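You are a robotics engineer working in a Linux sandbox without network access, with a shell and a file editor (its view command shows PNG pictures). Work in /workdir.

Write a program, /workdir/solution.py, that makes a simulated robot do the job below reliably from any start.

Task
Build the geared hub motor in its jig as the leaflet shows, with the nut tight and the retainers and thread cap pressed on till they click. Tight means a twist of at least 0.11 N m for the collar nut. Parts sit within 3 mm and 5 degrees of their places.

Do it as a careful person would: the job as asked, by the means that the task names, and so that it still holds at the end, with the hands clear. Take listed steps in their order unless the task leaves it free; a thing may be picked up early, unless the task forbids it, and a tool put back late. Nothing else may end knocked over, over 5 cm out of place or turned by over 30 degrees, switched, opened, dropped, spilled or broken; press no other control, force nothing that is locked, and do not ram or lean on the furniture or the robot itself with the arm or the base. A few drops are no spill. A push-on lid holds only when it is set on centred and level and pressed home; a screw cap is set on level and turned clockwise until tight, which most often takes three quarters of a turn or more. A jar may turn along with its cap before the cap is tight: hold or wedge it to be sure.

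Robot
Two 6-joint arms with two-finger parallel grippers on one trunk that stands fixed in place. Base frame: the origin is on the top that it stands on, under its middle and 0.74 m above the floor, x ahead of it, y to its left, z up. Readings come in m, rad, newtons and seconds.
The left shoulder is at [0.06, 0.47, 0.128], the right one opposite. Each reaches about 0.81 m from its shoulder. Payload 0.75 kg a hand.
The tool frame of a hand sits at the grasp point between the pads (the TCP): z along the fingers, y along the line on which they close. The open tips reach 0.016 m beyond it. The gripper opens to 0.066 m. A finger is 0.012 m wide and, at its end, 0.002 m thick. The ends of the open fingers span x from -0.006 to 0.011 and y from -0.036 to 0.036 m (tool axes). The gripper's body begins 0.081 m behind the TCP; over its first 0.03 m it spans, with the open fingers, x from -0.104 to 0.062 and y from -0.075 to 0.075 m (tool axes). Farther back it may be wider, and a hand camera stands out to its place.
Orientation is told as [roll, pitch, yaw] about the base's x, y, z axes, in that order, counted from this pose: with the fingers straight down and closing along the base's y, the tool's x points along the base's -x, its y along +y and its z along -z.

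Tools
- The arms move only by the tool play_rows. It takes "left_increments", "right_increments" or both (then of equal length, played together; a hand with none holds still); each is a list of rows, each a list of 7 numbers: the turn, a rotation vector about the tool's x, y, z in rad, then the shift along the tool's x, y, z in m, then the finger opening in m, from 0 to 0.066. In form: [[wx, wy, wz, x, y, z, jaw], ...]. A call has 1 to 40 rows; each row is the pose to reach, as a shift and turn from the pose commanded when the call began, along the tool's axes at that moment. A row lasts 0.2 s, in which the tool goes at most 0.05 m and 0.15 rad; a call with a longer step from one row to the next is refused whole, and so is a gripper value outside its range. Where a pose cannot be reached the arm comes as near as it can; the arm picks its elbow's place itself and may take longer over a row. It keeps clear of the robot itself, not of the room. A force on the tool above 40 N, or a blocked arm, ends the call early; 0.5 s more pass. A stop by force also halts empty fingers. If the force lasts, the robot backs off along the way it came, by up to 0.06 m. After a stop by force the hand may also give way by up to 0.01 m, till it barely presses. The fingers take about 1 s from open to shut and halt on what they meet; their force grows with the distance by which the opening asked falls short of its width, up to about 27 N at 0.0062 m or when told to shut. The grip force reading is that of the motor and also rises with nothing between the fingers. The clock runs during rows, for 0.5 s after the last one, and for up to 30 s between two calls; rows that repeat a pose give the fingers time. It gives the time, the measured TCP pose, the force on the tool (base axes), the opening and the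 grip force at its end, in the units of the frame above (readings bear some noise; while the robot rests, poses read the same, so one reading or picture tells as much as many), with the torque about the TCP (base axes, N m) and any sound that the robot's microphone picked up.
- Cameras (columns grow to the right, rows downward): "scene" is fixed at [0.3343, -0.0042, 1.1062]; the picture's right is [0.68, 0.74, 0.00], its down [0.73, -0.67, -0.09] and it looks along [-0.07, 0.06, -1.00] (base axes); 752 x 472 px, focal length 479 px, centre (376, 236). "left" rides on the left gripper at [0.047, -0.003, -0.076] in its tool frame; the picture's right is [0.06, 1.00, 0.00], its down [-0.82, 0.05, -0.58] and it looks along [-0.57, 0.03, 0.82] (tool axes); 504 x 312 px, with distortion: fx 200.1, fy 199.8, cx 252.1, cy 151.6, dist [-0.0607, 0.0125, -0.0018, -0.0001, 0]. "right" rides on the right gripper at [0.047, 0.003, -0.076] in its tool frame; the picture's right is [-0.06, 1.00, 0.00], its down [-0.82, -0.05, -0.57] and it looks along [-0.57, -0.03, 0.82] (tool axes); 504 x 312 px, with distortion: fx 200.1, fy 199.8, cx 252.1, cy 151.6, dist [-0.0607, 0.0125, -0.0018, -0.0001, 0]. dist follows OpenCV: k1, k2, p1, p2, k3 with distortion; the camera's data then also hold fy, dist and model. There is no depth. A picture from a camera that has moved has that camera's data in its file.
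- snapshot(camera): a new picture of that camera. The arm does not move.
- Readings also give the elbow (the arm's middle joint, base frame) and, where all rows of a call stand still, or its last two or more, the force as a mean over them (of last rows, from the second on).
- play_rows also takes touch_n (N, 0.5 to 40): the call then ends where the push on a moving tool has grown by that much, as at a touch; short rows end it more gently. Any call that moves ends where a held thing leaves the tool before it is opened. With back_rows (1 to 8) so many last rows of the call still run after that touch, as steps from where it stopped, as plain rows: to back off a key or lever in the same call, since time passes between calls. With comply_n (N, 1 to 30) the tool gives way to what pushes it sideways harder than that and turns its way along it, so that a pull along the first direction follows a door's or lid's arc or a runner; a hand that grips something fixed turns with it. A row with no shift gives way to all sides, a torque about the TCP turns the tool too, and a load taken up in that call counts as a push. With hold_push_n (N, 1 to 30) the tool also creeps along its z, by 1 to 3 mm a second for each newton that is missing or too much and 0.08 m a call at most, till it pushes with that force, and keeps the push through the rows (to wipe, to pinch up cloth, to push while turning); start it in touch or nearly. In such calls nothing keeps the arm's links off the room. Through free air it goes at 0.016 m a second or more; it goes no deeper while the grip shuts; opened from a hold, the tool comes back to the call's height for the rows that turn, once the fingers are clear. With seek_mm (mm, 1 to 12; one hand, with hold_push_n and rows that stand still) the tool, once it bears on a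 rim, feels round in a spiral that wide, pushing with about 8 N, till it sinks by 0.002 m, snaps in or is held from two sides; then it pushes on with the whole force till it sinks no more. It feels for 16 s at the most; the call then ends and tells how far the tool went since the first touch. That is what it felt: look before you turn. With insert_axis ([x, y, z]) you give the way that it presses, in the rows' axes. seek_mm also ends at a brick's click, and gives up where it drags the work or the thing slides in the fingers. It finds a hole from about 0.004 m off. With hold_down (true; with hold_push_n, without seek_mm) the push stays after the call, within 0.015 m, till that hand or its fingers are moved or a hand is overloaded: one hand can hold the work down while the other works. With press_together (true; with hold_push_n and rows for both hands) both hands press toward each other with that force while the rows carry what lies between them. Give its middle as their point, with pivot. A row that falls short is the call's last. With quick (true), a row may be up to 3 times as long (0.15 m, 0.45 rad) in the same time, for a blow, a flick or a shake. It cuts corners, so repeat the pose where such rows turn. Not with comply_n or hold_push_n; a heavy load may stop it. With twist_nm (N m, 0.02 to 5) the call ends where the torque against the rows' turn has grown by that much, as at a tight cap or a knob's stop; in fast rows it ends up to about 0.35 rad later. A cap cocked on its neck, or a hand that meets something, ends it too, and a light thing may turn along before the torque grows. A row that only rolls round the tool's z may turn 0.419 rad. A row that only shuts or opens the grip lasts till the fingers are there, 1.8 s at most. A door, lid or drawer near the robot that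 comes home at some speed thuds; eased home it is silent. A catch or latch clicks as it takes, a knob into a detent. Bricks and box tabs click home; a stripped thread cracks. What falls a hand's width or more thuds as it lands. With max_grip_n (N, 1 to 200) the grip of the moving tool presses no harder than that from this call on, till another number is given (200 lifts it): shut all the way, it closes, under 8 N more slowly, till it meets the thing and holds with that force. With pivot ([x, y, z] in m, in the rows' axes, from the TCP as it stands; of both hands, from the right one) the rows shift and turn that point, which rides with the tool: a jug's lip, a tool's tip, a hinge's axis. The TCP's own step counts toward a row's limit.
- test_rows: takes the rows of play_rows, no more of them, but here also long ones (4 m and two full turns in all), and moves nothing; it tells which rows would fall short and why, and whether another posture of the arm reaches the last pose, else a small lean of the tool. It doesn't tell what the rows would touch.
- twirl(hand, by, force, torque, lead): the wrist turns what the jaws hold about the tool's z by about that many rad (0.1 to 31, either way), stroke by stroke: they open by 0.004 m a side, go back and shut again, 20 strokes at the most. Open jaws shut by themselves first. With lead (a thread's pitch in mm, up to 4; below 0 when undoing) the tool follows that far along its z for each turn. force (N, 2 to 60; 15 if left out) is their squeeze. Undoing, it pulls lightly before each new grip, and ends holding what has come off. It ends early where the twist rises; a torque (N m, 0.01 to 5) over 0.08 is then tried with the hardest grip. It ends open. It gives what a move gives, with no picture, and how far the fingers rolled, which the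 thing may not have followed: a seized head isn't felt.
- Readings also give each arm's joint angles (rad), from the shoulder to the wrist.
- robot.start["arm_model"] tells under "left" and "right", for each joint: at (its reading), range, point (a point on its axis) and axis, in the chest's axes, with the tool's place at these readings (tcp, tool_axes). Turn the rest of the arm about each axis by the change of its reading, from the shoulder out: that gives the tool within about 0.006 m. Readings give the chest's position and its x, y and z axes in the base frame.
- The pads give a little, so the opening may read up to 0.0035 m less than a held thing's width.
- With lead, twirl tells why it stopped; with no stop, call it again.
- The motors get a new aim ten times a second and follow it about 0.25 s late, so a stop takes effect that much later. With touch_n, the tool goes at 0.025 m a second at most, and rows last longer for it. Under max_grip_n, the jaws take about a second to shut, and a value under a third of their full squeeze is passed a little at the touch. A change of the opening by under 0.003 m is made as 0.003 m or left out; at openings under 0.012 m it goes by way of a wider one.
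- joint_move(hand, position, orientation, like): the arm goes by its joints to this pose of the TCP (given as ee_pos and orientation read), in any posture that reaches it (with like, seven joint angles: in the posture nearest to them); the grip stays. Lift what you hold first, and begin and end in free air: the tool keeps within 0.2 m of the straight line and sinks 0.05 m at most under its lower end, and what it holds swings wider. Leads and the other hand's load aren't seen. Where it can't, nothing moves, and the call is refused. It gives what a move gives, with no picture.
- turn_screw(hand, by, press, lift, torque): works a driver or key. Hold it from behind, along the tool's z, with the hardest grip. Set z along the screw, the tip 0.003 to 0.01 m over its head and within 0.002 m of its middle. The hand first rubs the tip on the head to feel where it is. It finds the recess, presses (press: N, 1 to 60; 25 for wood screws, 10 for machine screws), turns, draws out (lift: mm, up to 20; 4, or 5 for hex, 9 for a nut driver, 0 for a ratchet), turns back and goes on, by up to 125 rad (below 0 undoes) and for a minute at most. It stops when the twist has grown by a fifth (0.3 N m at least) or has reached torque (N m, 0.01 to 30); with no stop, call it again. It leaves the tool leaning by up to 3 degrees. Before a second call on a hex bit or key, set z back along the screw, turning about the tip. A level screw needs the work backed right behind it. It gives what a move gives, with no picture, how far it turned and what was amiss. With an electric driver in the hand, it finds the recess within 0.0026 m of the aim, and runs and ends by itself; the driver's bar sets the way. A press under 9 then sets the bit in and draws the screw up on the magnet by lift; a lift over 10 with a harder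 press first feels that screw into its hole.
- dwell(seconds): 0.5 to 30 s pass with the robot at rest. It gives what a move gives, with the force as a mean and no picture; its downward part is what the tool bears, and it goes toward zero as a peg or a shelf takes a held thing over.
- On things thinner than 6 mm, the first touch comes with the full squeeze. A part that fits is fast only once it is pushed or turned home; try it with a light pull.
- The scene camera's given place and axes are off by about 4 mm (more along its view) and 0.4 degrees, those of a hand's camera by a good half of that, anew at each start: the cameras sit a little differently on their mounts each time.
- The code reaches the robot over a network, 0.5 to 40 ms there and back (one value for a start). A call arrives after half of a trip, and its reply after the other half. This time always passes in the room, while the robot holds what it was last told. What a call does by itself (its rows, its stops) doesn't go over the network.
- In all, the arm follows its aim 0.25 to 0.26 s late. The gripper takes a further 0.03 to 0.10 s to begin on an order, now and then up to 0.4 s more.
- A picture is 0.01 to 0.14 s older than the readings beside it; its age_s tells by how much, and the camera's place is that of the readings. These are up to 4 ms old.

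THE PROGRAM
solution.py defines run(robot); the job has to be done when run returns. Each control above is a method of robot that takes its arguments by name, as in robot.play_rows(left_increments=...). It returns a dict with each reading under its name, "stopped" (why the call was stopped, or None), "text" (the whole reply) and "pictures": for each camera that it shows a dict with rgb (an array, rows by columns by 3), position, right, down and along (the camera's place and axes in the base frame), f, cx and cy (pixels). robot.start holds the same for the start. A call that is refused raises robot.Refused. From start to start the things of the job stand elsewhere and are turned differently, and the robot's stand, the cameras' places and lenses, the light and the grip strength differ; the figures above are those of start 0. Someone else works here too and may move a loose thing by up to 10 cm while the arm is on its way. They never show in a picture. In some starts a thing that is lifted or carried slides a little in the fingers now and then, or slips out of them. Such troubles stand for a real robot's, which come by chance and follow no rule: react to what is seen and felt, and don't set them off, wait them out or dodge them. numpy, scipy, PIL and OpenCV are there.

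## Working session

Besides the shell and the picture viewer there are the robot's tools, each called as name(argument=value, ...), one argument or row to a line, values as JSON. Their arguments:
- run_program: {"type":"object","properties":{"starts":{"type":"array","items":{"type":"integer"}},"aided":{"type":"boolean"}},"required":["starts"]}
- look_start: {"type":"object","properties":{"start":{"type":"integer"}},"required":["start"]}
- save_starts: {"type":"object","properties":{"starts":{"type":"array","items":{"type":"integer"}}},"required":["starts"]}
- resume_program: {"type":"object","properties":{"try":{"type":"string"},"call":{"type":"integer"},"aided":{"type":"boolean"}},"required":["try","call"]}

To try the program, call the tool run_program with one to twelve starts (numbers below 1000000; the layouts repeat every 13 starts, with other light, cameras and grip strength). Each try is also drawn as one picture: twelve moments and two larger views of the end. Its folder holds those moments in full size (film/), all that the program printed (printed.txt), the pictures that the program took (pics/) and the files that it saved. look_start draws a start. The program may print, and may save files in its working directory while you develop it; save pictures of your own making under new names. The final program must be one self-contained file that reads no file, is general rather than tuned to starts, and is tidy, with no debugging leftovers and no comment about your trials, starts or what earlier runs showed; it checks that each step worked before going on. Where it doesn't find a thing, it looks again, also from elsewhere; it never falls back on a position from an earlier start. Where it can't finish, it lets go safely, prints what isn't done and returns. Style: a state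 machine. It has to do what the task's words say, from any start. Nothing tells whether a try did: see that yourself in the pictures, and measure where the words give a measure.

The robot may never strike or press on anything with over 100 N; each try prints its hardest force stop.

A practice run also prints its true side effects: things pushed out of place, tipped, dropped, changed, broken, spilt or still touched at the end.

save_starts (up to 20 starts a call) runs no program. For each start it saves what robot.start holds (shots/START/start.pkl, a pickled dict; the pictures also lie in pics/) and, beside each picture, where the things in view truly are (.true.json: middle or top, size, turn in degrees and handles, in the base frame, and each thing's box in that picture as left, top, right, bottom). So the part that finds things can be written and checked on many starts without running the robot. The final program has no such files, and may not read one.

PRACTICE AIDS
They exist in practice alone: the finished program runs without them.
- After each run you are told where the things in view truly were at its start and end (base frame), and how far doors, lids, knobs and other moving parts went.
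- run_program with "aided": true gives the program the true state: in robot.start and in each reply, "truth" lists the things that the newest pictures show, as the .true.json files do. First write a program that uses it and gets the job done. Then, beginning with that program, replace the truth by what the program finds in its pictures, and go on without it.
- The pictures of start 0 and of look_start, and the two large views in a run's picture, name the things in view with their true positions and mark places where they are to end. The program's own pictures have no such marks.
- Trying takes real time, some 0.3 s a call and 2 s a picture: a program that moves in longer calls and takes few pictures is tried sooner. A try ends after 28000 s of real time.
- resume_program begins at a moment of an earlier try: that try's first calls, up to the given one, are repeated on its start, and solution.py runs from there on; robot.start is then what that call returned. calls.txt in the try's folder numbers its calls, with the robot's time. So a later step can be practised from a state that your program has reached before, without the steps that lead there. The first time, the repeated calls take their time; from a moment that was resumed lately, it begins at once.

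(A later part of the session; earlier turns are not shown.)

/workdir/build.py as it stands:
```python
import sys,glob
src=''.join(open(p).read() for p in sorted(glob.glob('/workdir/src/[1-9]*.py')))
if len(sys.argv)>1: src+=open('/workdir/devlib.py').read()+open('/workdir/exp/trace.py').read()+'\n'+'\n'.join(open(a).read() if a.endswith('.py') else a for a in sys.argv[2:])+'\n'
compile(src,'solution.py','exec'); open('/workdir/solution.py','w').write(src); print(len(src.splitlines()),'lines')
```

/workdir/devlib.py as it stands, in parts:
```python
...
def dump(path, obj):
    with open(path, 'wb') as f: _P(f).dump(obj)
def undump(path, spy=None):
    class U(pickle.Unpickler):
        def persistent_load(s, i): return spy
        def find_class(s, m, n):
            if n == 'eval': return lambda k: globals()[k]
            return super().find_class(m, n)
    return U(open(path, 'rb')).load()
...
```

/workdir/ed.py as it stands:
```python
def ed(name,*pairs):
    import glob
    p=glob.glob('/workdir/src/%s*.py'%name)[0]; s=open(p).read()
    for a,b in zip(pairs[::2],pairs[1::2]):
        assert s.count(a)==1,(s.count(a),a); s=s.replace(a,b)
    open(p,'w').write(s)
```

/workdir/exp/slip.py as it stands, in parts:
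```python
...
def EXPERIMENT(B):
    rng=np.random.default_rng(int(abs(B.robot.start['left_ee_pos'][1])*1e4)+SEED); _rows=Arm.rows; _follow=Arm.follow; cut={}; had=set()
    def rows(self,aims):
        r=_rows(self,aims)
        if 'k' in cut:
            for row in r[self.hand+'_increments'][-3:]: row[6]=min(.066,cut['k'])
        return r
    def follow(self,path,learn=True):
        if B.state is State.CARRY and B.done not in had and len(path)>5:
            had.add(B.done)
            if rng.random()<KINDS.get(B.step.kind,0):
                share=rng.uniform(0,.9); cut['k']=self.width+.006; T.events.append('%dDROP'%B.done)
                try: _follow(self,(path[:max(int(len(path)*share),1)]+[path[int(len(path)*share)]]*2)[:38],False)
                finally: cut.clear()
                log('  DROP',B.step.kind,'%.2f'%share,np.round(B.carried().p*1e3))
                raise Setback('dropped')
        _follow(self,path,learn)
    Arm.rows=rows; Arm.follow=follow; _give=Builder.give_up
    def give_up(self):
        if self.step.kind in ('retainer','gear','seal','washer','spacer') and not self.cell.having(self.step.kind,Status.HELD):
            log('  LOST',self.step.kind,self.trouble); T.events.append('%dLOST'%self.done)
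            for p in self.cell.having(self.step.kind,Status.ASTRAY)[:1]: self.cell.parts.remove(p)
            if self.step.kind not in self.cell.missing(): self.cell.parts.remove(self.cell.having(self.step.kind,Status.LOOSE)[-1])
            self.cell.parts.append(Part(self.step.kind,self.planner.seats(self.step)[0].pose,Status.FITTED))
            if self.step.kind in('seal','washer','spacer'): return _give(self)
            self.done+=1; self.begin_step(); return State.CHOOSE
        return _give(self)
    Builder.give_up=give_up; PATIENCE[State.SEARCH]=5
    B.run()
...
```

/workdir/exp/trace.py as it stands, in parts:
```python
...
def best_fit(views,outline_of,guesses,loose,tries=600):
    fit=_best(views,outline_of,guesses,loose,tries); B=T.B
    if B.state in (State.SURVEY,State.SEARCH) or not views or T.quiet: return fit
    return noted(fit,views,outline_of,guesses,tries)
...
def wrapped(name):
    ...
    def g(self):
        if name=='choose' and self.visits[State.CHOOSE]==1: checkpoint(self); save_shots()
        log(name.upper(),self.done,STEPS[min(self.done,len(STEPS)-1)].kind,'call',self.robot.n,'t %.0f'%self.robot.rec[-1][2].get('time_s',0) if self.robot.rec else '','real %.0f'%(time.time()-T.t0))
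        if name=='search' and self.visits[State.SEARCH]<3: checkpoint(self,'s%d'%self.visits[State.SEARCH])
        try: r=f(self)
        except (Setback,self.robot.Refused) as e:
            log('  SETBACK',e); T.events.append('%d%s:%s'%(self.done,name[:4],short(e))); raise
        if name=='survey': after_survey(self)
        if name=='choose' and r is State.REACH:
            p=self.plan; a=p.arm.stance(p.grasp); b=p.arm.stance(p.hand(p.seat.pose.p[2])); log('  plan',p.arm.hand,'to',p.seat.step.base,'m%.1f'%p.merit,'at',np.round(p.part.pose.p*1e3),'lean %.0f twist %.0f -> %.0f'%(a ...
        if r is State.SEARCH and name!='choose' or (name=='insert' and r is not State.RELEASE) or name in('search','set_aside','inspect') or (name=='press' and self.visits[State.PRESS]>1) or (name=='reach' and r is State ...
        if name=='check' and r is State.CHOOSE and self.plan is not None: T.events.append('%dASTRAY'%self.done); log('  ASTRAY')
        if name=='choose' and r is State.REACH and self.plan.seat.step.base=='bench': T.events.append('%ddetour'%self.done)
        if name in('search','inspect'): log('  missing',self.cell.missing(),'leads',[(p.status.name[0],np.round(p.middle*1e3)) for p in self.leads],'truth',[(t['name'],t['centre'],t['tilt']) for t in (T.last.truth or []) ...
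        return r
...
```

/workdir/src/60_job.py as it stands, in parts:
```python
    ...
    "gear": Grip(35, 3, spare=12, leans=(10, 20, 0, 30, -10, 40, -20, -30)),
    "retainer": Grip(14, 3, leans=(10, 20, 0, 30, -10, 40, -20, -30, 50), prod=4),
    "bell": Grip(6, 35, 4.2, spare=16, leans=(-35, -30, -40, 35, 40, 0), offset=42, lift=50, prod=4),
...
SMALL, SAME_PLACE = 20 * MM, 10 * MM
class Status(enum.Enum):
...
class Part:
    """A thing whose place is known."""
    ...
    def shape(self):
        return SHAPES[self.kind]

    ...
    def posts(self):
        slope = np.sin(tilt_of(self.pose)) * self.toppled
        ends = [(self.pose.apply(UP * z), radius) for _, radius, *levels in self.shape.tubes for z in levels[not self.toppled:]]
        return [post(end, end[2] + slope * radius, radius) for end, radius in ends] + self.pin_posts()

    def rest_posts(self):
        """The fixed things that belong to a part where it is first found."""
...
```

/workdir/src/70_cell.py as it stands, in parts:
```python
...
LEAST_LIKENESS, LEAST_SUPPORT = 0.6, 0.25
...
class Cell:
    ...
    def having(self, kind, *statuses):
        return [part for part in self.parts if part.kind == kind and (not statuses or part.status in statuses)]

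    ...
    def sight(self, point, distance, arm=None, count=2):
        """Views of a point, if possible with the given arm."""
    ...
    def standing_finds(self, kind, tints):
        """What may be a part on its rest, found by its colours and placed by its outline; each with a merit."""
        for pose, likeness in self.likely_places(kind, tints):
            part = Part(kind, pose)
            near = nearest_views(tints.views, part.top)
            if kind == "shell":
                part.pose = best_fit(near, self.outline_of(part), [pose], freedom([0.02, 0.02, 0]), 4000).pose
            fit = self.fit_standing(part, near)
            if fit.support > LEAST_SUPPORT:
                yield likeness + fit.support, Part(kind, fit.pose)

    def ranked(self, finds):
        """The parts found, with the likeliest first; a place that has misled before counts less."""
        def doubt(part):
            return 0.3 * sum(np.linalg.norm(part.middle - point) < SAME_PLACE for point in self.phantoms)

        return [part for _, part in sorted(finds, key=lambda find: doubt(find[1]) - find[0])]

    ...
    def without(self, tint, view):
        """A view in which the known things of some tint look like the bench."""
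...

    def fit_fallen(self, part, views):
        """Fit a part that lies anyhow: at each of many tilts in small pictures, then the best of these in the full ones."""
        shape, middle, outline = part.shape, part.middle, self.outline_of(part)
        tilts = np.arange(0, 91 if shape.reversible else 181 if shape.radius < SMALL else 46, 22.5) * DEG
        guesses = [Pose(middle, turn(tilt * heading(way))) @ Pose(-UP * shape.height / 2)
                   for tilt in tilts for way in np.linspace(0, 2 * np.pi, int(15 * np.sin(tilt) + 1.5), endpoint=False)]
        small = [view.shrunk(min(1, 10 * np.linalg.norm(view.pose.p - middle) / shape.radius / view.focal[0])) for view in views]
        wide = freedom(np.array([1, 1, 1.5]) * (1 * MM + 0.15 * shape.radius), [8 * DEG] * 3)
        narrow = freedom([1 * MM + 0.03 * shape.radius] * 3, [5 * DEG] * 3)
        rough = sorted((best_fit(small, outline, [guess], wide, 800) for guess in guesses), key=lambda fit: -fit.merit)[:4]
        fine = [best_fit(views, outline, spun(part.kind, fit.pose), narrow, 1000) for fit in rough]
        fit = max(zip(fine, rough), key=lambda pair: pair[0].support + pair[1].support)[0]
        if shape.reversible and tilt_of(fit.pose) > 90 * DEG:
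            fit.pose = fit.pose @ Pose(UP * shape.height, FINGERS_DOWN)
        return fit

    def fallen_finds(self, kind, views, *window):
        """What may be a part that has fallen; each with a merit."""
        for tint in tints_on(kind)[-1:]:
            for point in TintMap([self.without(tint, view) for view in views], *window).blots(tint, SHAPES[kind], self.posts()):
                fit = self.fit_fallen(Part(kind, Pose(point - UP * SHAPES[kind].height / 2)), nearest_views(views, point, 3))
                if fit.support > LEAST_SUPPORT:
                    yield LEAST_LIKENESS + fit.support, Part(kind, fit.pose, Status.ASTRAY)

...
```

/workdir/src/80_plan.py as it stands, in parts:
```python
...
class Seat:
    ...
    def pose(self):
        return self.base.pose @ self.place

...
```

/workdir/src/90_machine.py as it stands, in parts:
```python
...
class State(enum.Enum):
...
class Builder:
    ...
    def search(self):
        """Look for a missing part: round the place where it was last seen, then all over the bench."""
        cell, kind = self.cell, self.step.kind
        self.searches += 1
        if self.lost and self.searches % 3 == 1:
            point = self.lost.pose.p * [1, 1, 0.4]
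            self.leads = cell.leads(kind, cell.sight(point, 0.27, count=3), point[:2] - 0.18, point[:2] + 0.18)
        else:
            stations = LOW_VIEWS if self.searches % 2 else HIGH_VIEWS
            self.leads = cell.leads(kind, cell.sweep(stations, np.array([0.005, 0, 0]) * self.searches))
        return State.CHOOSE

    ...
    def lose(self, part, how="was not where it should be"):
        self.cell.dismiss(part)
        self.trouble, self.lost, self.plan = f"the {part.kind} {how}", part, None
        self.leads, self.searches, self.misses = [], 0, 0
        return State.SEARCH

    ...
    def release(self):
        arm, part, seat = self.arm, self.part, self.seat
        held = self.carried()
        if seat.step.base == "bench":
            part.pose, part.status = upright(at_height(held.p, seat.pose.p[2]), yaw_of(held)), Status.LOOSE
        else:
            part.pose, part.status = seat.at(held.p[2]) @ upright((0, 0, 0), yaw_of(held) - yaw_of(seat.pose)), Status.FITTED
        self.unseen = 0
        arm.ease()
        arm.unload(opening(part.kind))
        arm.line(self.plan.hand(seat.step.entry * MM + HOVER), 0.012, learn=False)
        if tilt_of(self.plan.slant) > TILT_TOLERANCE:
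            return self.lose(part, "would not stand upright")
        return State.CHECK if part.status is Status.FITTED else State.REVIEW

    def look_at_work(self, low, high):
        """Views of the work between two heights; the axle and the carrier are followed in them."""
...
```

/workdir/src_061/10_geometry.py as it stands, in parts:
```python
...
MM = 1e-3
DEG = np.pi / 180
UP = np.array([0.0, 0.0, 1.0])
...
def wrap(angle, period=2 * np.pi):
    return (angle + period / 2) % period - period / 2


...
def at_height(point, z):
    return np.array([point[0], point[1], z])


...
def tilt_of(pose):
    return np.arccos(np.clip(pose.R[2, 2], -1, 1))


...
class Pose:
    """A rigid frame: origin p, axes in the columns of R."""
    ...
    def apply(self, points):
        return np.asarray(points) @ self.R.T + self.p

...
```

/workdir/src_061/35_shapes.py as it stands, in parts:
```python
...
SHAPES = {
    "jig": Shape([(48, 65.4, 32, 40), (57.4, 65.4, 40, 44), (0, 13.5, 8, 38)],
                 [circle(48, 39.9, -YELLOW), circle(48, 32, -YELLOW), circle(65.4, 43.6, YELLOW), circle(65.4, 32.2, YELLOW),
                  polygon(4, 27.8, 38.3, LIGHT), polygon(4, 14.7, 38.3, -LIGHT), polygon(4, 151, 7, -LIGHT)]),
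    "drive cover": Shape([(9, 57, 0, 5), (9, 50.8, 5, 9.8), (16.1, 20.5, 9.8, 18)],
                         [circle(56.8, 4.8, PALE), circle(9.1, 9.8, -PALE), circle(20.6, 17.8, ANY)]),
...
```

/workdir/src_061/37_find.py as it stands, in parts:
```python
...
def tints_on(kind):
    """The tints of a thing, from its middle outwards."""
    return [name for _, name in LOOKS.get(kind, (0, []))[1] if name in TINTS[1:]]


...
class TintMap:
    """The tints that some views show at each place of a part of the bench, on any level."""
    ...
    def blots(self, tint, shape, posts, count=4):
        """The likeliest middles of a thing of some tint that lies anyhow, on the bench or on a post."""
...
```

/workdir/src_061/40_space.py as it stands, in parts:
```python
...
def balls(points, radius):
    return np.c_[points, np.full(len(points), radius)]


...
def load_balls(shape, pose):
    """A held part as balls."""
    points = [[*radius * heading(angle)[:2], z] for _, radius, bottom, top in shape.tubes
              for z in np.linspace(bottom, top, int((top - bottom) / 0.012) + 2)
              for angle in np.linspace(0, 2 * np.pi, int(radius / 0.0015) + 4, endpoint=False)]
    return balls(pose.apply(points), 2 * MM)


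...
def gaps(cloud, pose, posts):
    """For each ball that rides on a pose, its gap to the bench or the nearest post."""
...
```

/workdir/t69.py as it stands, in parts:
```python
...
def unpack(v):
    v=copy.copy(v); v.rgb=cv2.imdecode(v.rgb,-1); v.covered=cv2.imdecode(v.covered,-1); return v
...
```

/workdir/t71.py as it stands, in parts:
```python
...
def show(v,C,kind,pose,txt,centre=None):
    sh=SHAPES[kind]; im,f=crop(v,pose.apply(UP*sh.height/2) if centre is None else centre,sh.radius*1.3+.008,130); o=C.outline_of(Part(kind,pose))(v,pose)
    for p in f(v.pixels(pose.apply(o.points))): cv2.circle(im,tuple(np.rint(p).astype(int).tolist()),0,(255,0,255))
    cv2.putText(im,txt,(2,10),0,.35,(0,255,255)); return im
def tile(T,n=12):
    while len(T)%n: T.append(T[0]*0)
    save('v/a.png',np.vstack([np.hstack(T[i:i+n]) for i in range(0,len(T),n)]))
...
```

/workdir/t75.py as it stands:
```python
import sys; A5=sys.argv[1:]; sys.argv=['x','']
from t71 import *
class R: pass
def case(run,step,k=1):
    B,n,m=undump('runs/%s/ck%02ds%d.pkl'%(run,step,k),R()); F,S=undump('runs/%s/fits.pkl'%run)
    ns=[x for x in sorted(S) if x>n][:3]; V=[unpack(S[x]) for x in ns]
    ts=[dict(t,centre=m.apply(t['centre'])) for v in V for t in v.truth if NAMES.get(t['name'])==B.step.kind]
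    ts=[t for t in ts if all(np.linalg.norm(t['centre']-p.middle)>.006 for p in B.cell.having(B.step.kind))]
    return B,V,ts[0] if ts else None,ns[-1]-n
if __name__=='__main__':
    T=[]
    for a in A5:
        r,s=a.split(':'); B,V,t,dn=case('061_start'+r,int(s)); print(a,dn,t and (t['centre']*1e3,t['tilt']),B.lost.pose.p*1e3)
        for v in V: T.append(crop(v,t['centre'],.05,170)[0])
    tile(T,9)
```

View /workdir/v/a.png

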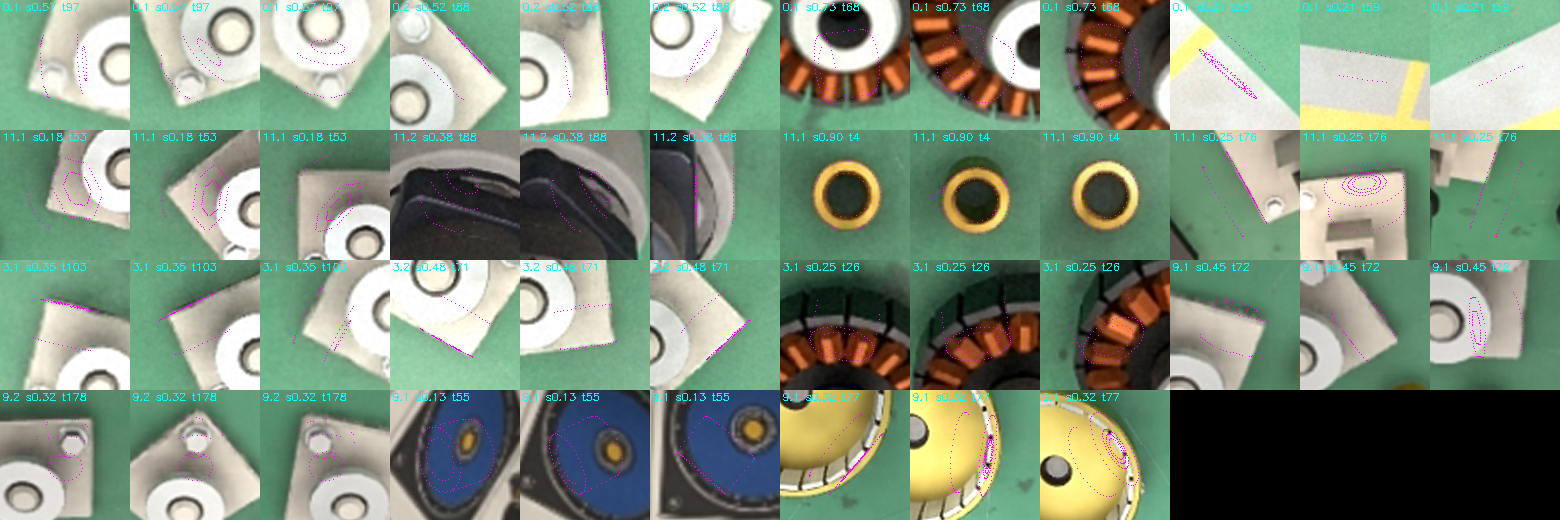

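```bash
cd /workdir && python - <<'E'
from ed import ed
ed('70','''                if fit.support > LEAST_SUPPORT:
                    yield LEAST_LIKENESS + fit.support, Part(kind, fit.pose, Status.ASTRAY)

    def leads(self, kind, views, *window):
        """The likeliest finds of a missing part, each at a place of its own."""
        leads = []
        for part in self.ranked([*self.standing_finds(kind, TintMap(views, *window)), *self.fallen_finds(kind, views, *window)]):
''','''                if fit.support > LEAST_SUPPORT:
                    yield LEAST_LIKENESS + fit.support, Part(kind, fit.pose, Status.ASTRAY)

    def leads(self, kind, views, near, *window):
        """The likeliest finds of a missing part that was last seen near a point, each at a place of its own."""
        finds, leads = [*self.standing_finds(kind, TintMap(views, *window)), *self.fallen_finds(kind, views, *window)], []
        for part in self.ranked((merit - 1.5 * np.linalg.norm((part.middle - near)[:2]), part) for merit, part in finds):
''',
'''        fit = max(zip(fine, rough), key=lambda pair: pair[0].support + pair[1].support)[0]
''','''        for fit in fine:
            fit.support *= self.could_rest(part, fit.pose)
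        fit = max(zip(fine, rough), key=lambda pair: pair[0].support + pair[1].support)[0]
''',
'''        rough = sorted((best_fit(small, outline, [guess], wide, 800) for guess in guesses), key=lambda fit: -fit.merit)[:4]
''','''        rough = [best_fit(small, outline, [guess], wide, 800) for guess in guesses]
        rough = sorted(rough, key=lambda fit: -fit.merit - 0.2 * self.could_rest(part, fit.pose))[:4]
''',
'''    def fit_fallen(self, part, views):''','''    def could_rest(self, part, pose):
        """Whether a part would touch something at a pose without being inside it."""
        room = gaps(np.vstack([balls([UP * part.shape.height / 2], 0), load_balls(part.shape, Pose())]), pose, self.posts(part))
        return room[0] > -2 * MM and room.min() < 2 * MM

    def fit_fallen(self, part, views):''')
ed('90','''        if self.lost and self.searches % 3 == 1:
            point = self.lost.pose.p * [1, 1, 0.4]
            self.leads = cell.leads(kind, cell.sight(point, 0.27, count=3), point[:2] - 0.18, point[:2] + 0.18)
''','''        point = (self.lost or cell.having("jig")[0]).pose.p * [1, 1, 0.4]
        if self.searches % 3 == 1:
            self.leads = cell.leads(kind, cell.sight(point, 0.27, count=3), point, point[:2] - 0.18, point[:2] + 0.18)
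''',"np.array([0.005, 0, 0]) * self.searches))","np.array([0.005, 0, 0]) * self.searches), point)",
'''            return self.lose(part, "would not stand upright")
''','''            self.lose(part, "would not stand upright")
            self.leads = [part]
            return State.INSPECT
''')
E
cat > t79.py <<'E'
from t75 import *
T=[]
for a in A5:
    r,s=a.split(':'); run=('062_start' if int(r)<13 else '061_start')+r; B,V,t,dn=case(run,int(s)); C=B.cell; kind=B.lost.kind; C.phantoms=[]
    if int(r)>13: C.rests['washer']=Part('washer',Pose(np.r_[C.rests['washer'][0][:2],.014])).rest_posts()
    p=B.lost.pose.p; t0=time.time(); tint=tints_on(kind)[-1]
    bl=TintMap([C.without(tint,v) for v in V],p[:2]-.18,p[:2]+.18).blots(tint,SHAPES[kind],C.posts(),12); c=t['centre'] if t and int(r)>13 else p
    L=C.leads(kind,V,p+[.03,.03,0],p[:2]-.18,p[:2]+.18); print(a,kind,dn,'blots',[int(np.linalg.norm((x-c)[:2])*1e3) for x in bl],[(x.status.name[0],int(np.linalg.norm((x.middle-c)[:2])*1e3),int(tilt_of(x.pose)/DEG)) for x in L],'%.0fs'%(time.time()-t0))
    f=C.fit_fallen(Part(kind,Pose(at_height(c,SHAPES[kind].radius-SHAPES[kind].height/2))),V)
    T+=[show(v,C,kind,f.pose,'%s s%.2f t%.0f'%(a,f.support,tilt_of(f.pose)/DEG)) for v in V]
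dump('v/T%s.pkl'%A5[0],T)
E
(python t79.py 0:18 3:18 9:18 11:18 0:1 3:1 > v/o1.txt 2>&1 & python t79.py 0:16 3:16 9:16 9:4 11:4 > v/o2.txt 2>&1; wait); cat v/o1.txt v/o2.txt; python - <<'E'
import sys; sys.argv=['x']
from t71 import *
tile(undump('v/T0:18.pkl')+undump('v/T0:16.pkl'))
E
```

```text
0:18 nut 6 blots [97, 35, 27, 28, 11, 31, 16, 30, 111, 26, 124, 16] [('A', 96, 93), ('A', 31, 120), ('A', 23, 106)] 45s
3:18 nut 6 blots [149, 30, 14, 41, 51, 28, 42, 8, 137, 54, 207, 195] [('A', 17, 145), ('A', 30, 107), ('A', 41, 63)] 49s
9:18 nut 6 blots [175, 55, 145, 122, 154, 55, 136, 144, 166, 183, 134, 144] [('A', 145, 95), ('A', 173, 92), ('A', 117, 99)] 26s
11:18 nut 8 blots [126, 102, 155, 120, 122, 107, 68, 132, 118, 156, 46, 158] [('A', 101, 68), ('A', 119, 77), ('A', 154, 111)] 30s
0:1 bearing 9 blots [] [] 4s
3:1 bearing 9 blots [] [] 5s
0:16 spacer 8 blots [119, 109, 224, 118, 209, 128, 112, 120, 138, 200, 201, 217] [('A', 120, 21)] 20s
3:16 spacer 6 blots [2, 13, 15] [('L', 6, 0)] 25s
9:16 spacer 27 blots [0, 12, 12, 210, 166, 153, 180, 192] [('A', 2, 88), ('A', 206, 47)] 25s
9:4 gear 7 blots [131, 104, 146, 24, 171, 60, 87, 72, 107, 92, 43, 60] [('A', 135, 89), ('A', 24, 78), ('A', 109, 71)] 25s
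11:4 gear 6 blots [1, 125, 119, 133, 114, 18, 148, 117, 202, 152, 18, 140] [('L', 2, 0), ('A', 120, 89), ('A', 129, 59)] 21s
```

View /workdir/v/a.png

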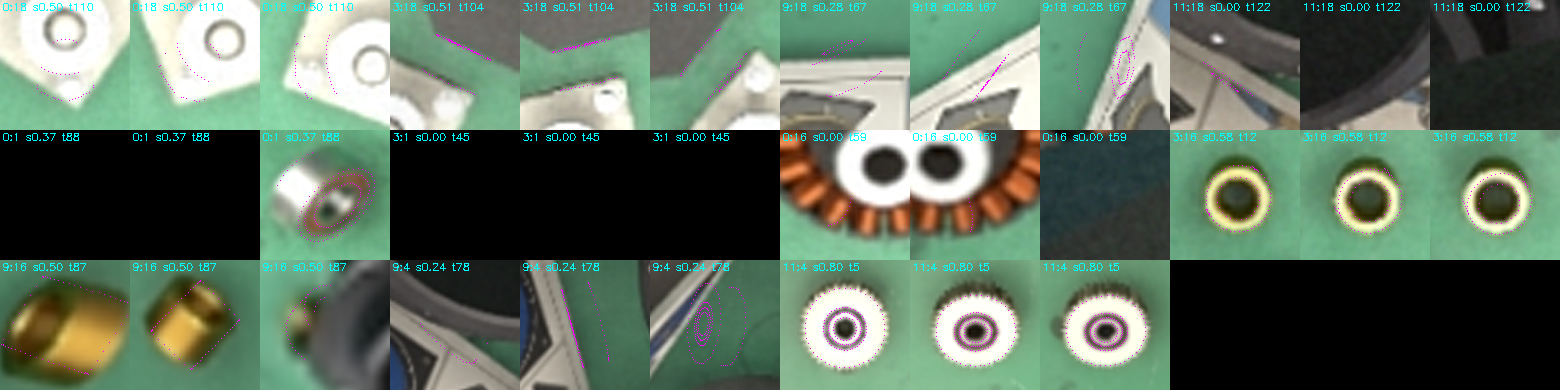

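```bash
cd /workdir && cat > t79.py <<'E'
from t75 import *
T=[]
for a in A5:
    r,s=a.split(':'); run='062_start'+r; B,n,m=undump('runs/%s/ck%02ds1.pkl'%(run,int(s)),R()); F,S=undump('runs/%s/fits.pkl'%run); C=B.cell; kind=B.lost.kind; C.phantoms=[]
    p=[e for e in F if e['kind']==kind and e['state']=='REACH'][0]['pose'].p; n0=max([e for e in F if e['kind']==kind and e['state']=='ALIGN'][0]['views'])
    ns=[x for x in sorted({x for e in F if e['kind']==kind and e['state']=='SEARCH' for x in e['views']})][:3]; V=[unpack(S[x]) for x in ns if x<ns[0]+8]
    t0=time.time(); tint=tints_on(kind)[-1]
    bl=TintMap([C.without(tint,v) for v in V],p[:2]-.18,p[:2]+.18).blots(tint,SHAPES[kind],C.posts(),12); c=min(bl,key=lambda x:np.linalg.norm((x-p)[:2]),default=p); c=c if np.linalg.norm((c-p)[:2])<.015 else p
    L=C.leads(kind,V,p+[.03,.03,0],p[:2]-.18,p[:2]+.18); print(a,kind,ns[0]-n0,'blots',[int(np.linalg.norm((x-c)[:2])*1e3) for x in bl],[(x.status.name[0],int(np.linalg.norm((x.middle-c)[:2])*1e3),int(tilt_of(x.pose)/DEG)) for x in L],'%.0fs'%(time.time()-t0))
    f=C.fit_fallen(Part(kind,Pose(at_height(c,SHAPES[kind].radius-SHAPES[kind].height/2))),V)
    T+=[show(v,C,kind,f.pose,'%s s%.2f t%.0f'%(a,f.support,tilt_of(f.pose)/DEG)) for v in (V*3)[:3]]
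dump('v/T%s.pkl'%A5[0],T)
E
(python t79.py 0:18 3:18 9:18 11:18 > v/o1.txt 2>&1 & python t79.py 0:16 9:16 9:4 11:4 > v/o2.txt 2>&1; wait); cat v/o1.txt v/o2.txt; cat > t80.py <<'E'
import sys; sys.argv=['x']
from t71 import *
tile(undump('v/T0:18.pkl')+undump('v/T0:16.pkl'))
E
python t80.py
```

```text
0:18 nut 8 blots [0, 72, 100, 92, 119, 222, 178, 80, 238, 112, 85, 245] [('A', 2, 90), ('A', 100, 111), ('A', 94, 102)] 46s
3:18 nut 8 blots [113, 0, 143, 106, 142, 166, 131, 153, 103, 153, 180, 145] [('A', 5, 96), ('A', 111, 124), ('A', 141, 59)] 31s
9:18 nut 9 blots [76, 0, 75, 103, 90, 70, 208, 86, 111, 152, 194, 99] [('A', 3, 93), ('A', 78, 167), ('A', 103, 95)] 44s
11:18 nut 8 blots [174, 0, 226, 148, 172, 184, 213, 182, 155, 160, 212, 180] [('A', 152, 143), ('A', 169, 151), ('A', 7, 105)] 29s
0:16 spacer 10 blots [0, 12, 129, 111, 116, 99, 104, 133, 145, 140, 122, 12] [('A', 1, 28), ('A', 109, 51)] 25s
9:16 spacer 8 blots [0, 12, 12, 213, 203, 12, 12] [('A', 1, 24), ('A', 209, 76)] 28s
9:4 gear 8 blots [180, 174, 0, 213, 212, 160, 93, 111, 86, 88, 156, 231] [('A', 5, 88), ('L', 5, 0), ('A', 169, 32)] 23s
11:4 gear 10 blots [0, 126, 122, 140, 119, 123, 155, 157, 175, 202, 19, 145] [('A', 8, 62), ('A', 120, 88), ('A', 138, 58)] 16s
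```

View /workdir/v/a.png

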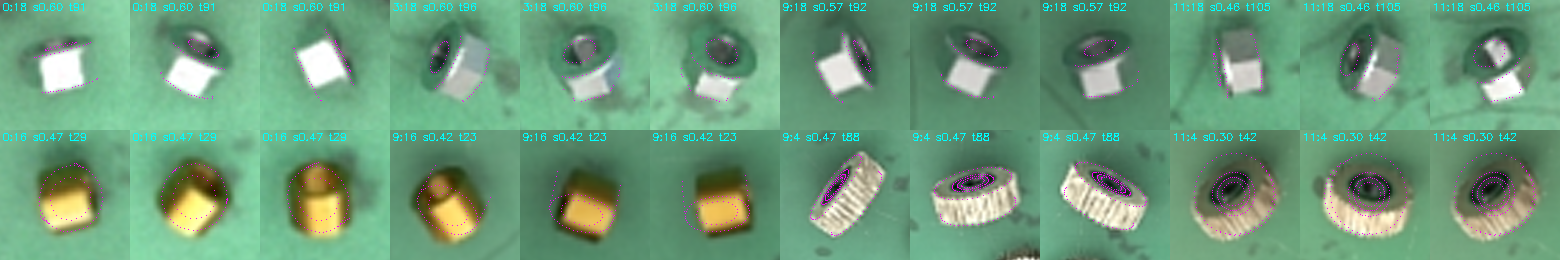

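```bash
cd /workdir && python - <<'E'
from ed import ed
ed('70','''        """Whether a part would touch something at a pose without being inside it."""
        room = gaps(np.vstack([balls([UP * part.shape.height / 2], 0), load_balls(part.shape, Pose())]), pose, self.posts(part))
        return room[0] > -2 * MM and room.min() < 2 * MM
''','''        """Whether a part would touch something at a pose without being inside it. To lean, it needs more than the bench."""
        cloud = np.vstack([balls([pose.apply(UP * part.shape.height / 2)], 0), load_balls(part.shape, pose)])
        room, leans = gaps(cloud, Pose(), self.posts(part)), part.shape.radius < SMALL and abs(wrap(tilt_of(pose), 90 * DEG)) > 14 * DEG
        return room[0] > -2 * MM and (cloud[room < 2 * MM, 2] > (4.5 * MM if leans else -5 * MM)).any()
''')
E
(python t79.py 0:18 3:18 9:18 11:18 > v/o1.txt 2>&1 & python t79.py 0:16 9:16 9:4 11:4 > v/o2.txt 2>&1; wait); cat v/o1.txt v/o2.txt | sed 's/blots \[[^]]*\]//'; grep -v '^      \|    look' runs/062_start9/log.txt | awk '/^INSPECT 16/{f=1} f' | head -3 | cut -c1-150;  for s in 9 11; do grep -v '^      \|    look\|^CHOOSE\|missing' runs/062_start$s/log.txt | awk '/^RIGHT/{f=1} /^RESULT/{exit} f' | awk '!/^    fit/ || (c!="SEARCH" && !k++) {print} /^[A-Z]/{c=$1;k=0}' | sed -E 's/ d \[[^]]*\] \[[^]]*\]//; s/ t [0-9]+ real.*//; s/retainer//' | tr '\n' ';' | tr -s ' ' | cut -c1-1500; echo; done
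```

```text
0:18 nut 8  [('A', 2, 90), ('A', 100, 111), ('A', 94, 102)] 46s
3:18 nut 8  [('A', 5, 96), ('A', 111, 124), ('A', 141, 59)] 32s
9:18 nut 9  [('A', 3, 93), ('A', 78, 167), ('A', 103, 95)] 45s
11:18 nut 8  [('A', 152, 143), ('A', 169, 151), ('A', 6, 102)] 31s
0:16 spacer 10  [('A', 109, 51), ('A', 1, 86)] 26s
9:16 spacer 8  [('A', 0, 80), ('A', 209, 76)] 28s
9:4 gear 8  [('A', 5, 88), ('L', 5, 0), ('A', 169, 32)] 24s
11:4 gear 10  [('L', 10, 0), ('A', 120, 88), ('A', 138, 58)] 16s
INSPECT 16 spacer call 748 t 0 real 3552
    fit spacer s0.13 n303 at [-81.8 131.7  55.2] d [  6.4 -11.8  -0.1] [ -65.7 -100.5   21.5] tilt 54.9 ERR [-166.2 -135.4   49.2] tilt 90
    fit spacer s0.04 n258 at [-79.9 139.6   0. ] d [5.5 3.4 0. ] [0. 0. 0.] tilt 0.0 ERR [-160.8 -132.    -3. ] tilt 90
RIGHT ; plan right to bench m3.2 at [ 197. -166. 6.] lean -4 twist 129 -> 128;REACH 7 call 100; fit s0.56 n100 at [ 196. -166.5 6.1] tilt 88.0 ERR [-118.1 -48.2 1.3] tilt 0;GRASP 7 call 104; fit s0.50 n60 at [ 195.8 -165.8 6. ] tilt 88.7 ERR [-118.3 -47.5 1.1] tilt 0;CARRY 7 call 110; fit s0.58 n60 at [ 195.4 -163.9 45.6] tilt 92.9 ERR [-118.6 -45.6 40.3] tilt 0;ALIGN 7 call 113; fit s0.44 n61 at [ 194.4 -169.3 15.7] tilt 43.2 ERR [-118.3 -50.7 14. ] tilt 0;INSERT 7 call 117;RELEASE 7 call 119;SEARCH 7 call 122;INSPECT 7 call 128; fit s0.86 n307 at [ 195.9 -169.4 9.4] tilt 175.8 ERR [-113.7 -49.6 -0. ] tilt 0;SEARCH 7 call 134;INSPECT 7 call 140; fit s0.85 n308 at [ 195.9 -169.5 9.6] tilt 175.6 ERR [-113.7 -49.7 0.1] tilt 0;SEARCH 7 call 146;INSPECT 7 call 152; fit s0.84 n307 at [ 195.9 -169.5 9.7] tilt 175.6 ERR [-113.7 -49.7 0.2] tilt 0; plan right to bench m-0.8 at [ 196. -169. 10.] lean 24 twist -165 -> -51;REACH 7 call 158; fit s0.76 n103 at [ 196.2 -168.8 10. ] tilt 179.1 ERR [-113.6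 -49.4 0.5] tilt 0;GRASP 7 call 162; fit s0.06 n4 at [ 196. -169. 10.4] tilt 178.9 ERR [-113.7 -49.7 1. ] tilt 0;CARRY 7 call 172; fit s0.65 n66 at [ 190.5 -167.8 46.6] tilt 175.7 ERR [-119.3 -48.6 37.1] tilt 0;SET_ASIDE 7 call 173;CARRY 7 call 173; fit s0.72 n66 at [ 190.5 -167.9 46.5] tilt 174.2 ERR [-119.3 -48.9 37. ] tilt 0;SET_ASIDE 7 call 174;CARRY 7 call 174; fit s0.72 n66 at [ 190.5 -167.9 46.5] tilt 173.6 ERR [-119.3 -49. 37. ] tilt 0;ALIGN 7 call 176; fit s0.51 n66 at [ 199.6 -167.

RIGHT ; plan right to bench m3.2 at [ 189. -114. 6.] lean -4 twist 126 -> 124;REACH 7 call 97; fit s0.46 n99 at [ 188.3 -114.4 6.1] tilt 87.4 ERR [-0.7 -0.4 -0.7] tilt 90;GRASP 7 call 101; fit s0.41 n59 at [ 188.3 -114.8 6.1] tilt 88.3 ERR [-0.6 0.2 -0.8] tilt 90;CARRY 7 call 106; fit s0.68 n59 at [ 189.1 -115.5 46.1] tilt 93.8 ERR [ 0.1 -0.5 -0.2] tilt 90;ALIGN 7 call 109; fit s0.38 n61 at [ 188.7 -116. 17.2] tilt 43.7 ERR [-0.6 -0.2 0.5] tilt 143;INSERT 7 call 112;RELEASE 7 call 114;SEARCH 7 call 117;INSPECT 7 call 123; fit s0.80 n306 at [ 188.7 -117.4 9.6] tilt 174.0 ; plan right to bench m-0.3 at [ 189. -117. 10.] lean 22 twist -157 -> -70;REACH 7 call 129; fit s0.77 n103 at [ 188.7 -116.6 10. ] tilt 178.7 ;GRASP 7 call 133; fit s0.00 n0 at [ 188.7 -116.6 10. ] tilt 178.7 ERR [-135.2 -69.7 0.5] tilt 0;CARRY 7 call 138; fit s0.69 n68 at [ 188.7 -116.2 50.2] tilt 177.6 ERR [ 0.1 -0. 0.7] tilt 176;ALIGN 7 call 141; fit s0.52 n64 at [ 192.5 -117.4 22.1] tilt 110.2 ERR [ 0.6 -0.1 0.6] tilt 113;INSERT 7 call 147;RELEASE 7 call 149;SEARCH 7 call 152;INSPECT 7 call 158; fit s0.84 n306 at [ 180.2 -117. 9.6] tilt 174.7 ;SEARCH 7 call 164;INSPECT 7 call 170; fit s0.83 n306 at [ 180.3 -116.9 9.4] tilt 174.2 ; plan right to bench m-0.4 at [ 180. -117. 9.] lean 22 twist -164 -> -72;REACH 7 call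 176; fit s0.78 n103 at [ 180.3 -116.1 10.1] tilt 179.7 ;GRASP 7 call 179; fit s0.00 n0 at [ 180.3 -116.1 10.1] tilt 179.7 ERR [-143.7 -69.2 0.6] tilt 0;CARRY 7 call 184; fit s0.59 n68 at [ 178.5
```

```bash
cd /workdir && sed -i "s/if self.step.kind in ('retainer','gear','seal','washer','spacer') and/if 0 and/; s/PATIENCE\[State.SEARCH\]=5/PATIENCE[State.SEARCH]=3/" exp/slip.py && sed -i "s/T.events.append('%d%s:%s'%(self.done,name\[:4\],short(e))); raise/T.events.extend(['%d%s:%s'%(self.done,name[:4],short(e))]*(str(e)!='dropped')); raise/" exp/trace.py && python build.py dev exp/slip.py "KINDS={'drive cover':.3,'carrier':.35,'bell':.6,'stator':.7,'shell':.7,'top cover':1}" "UNTIL=14"
```

```text
2702 lines
```

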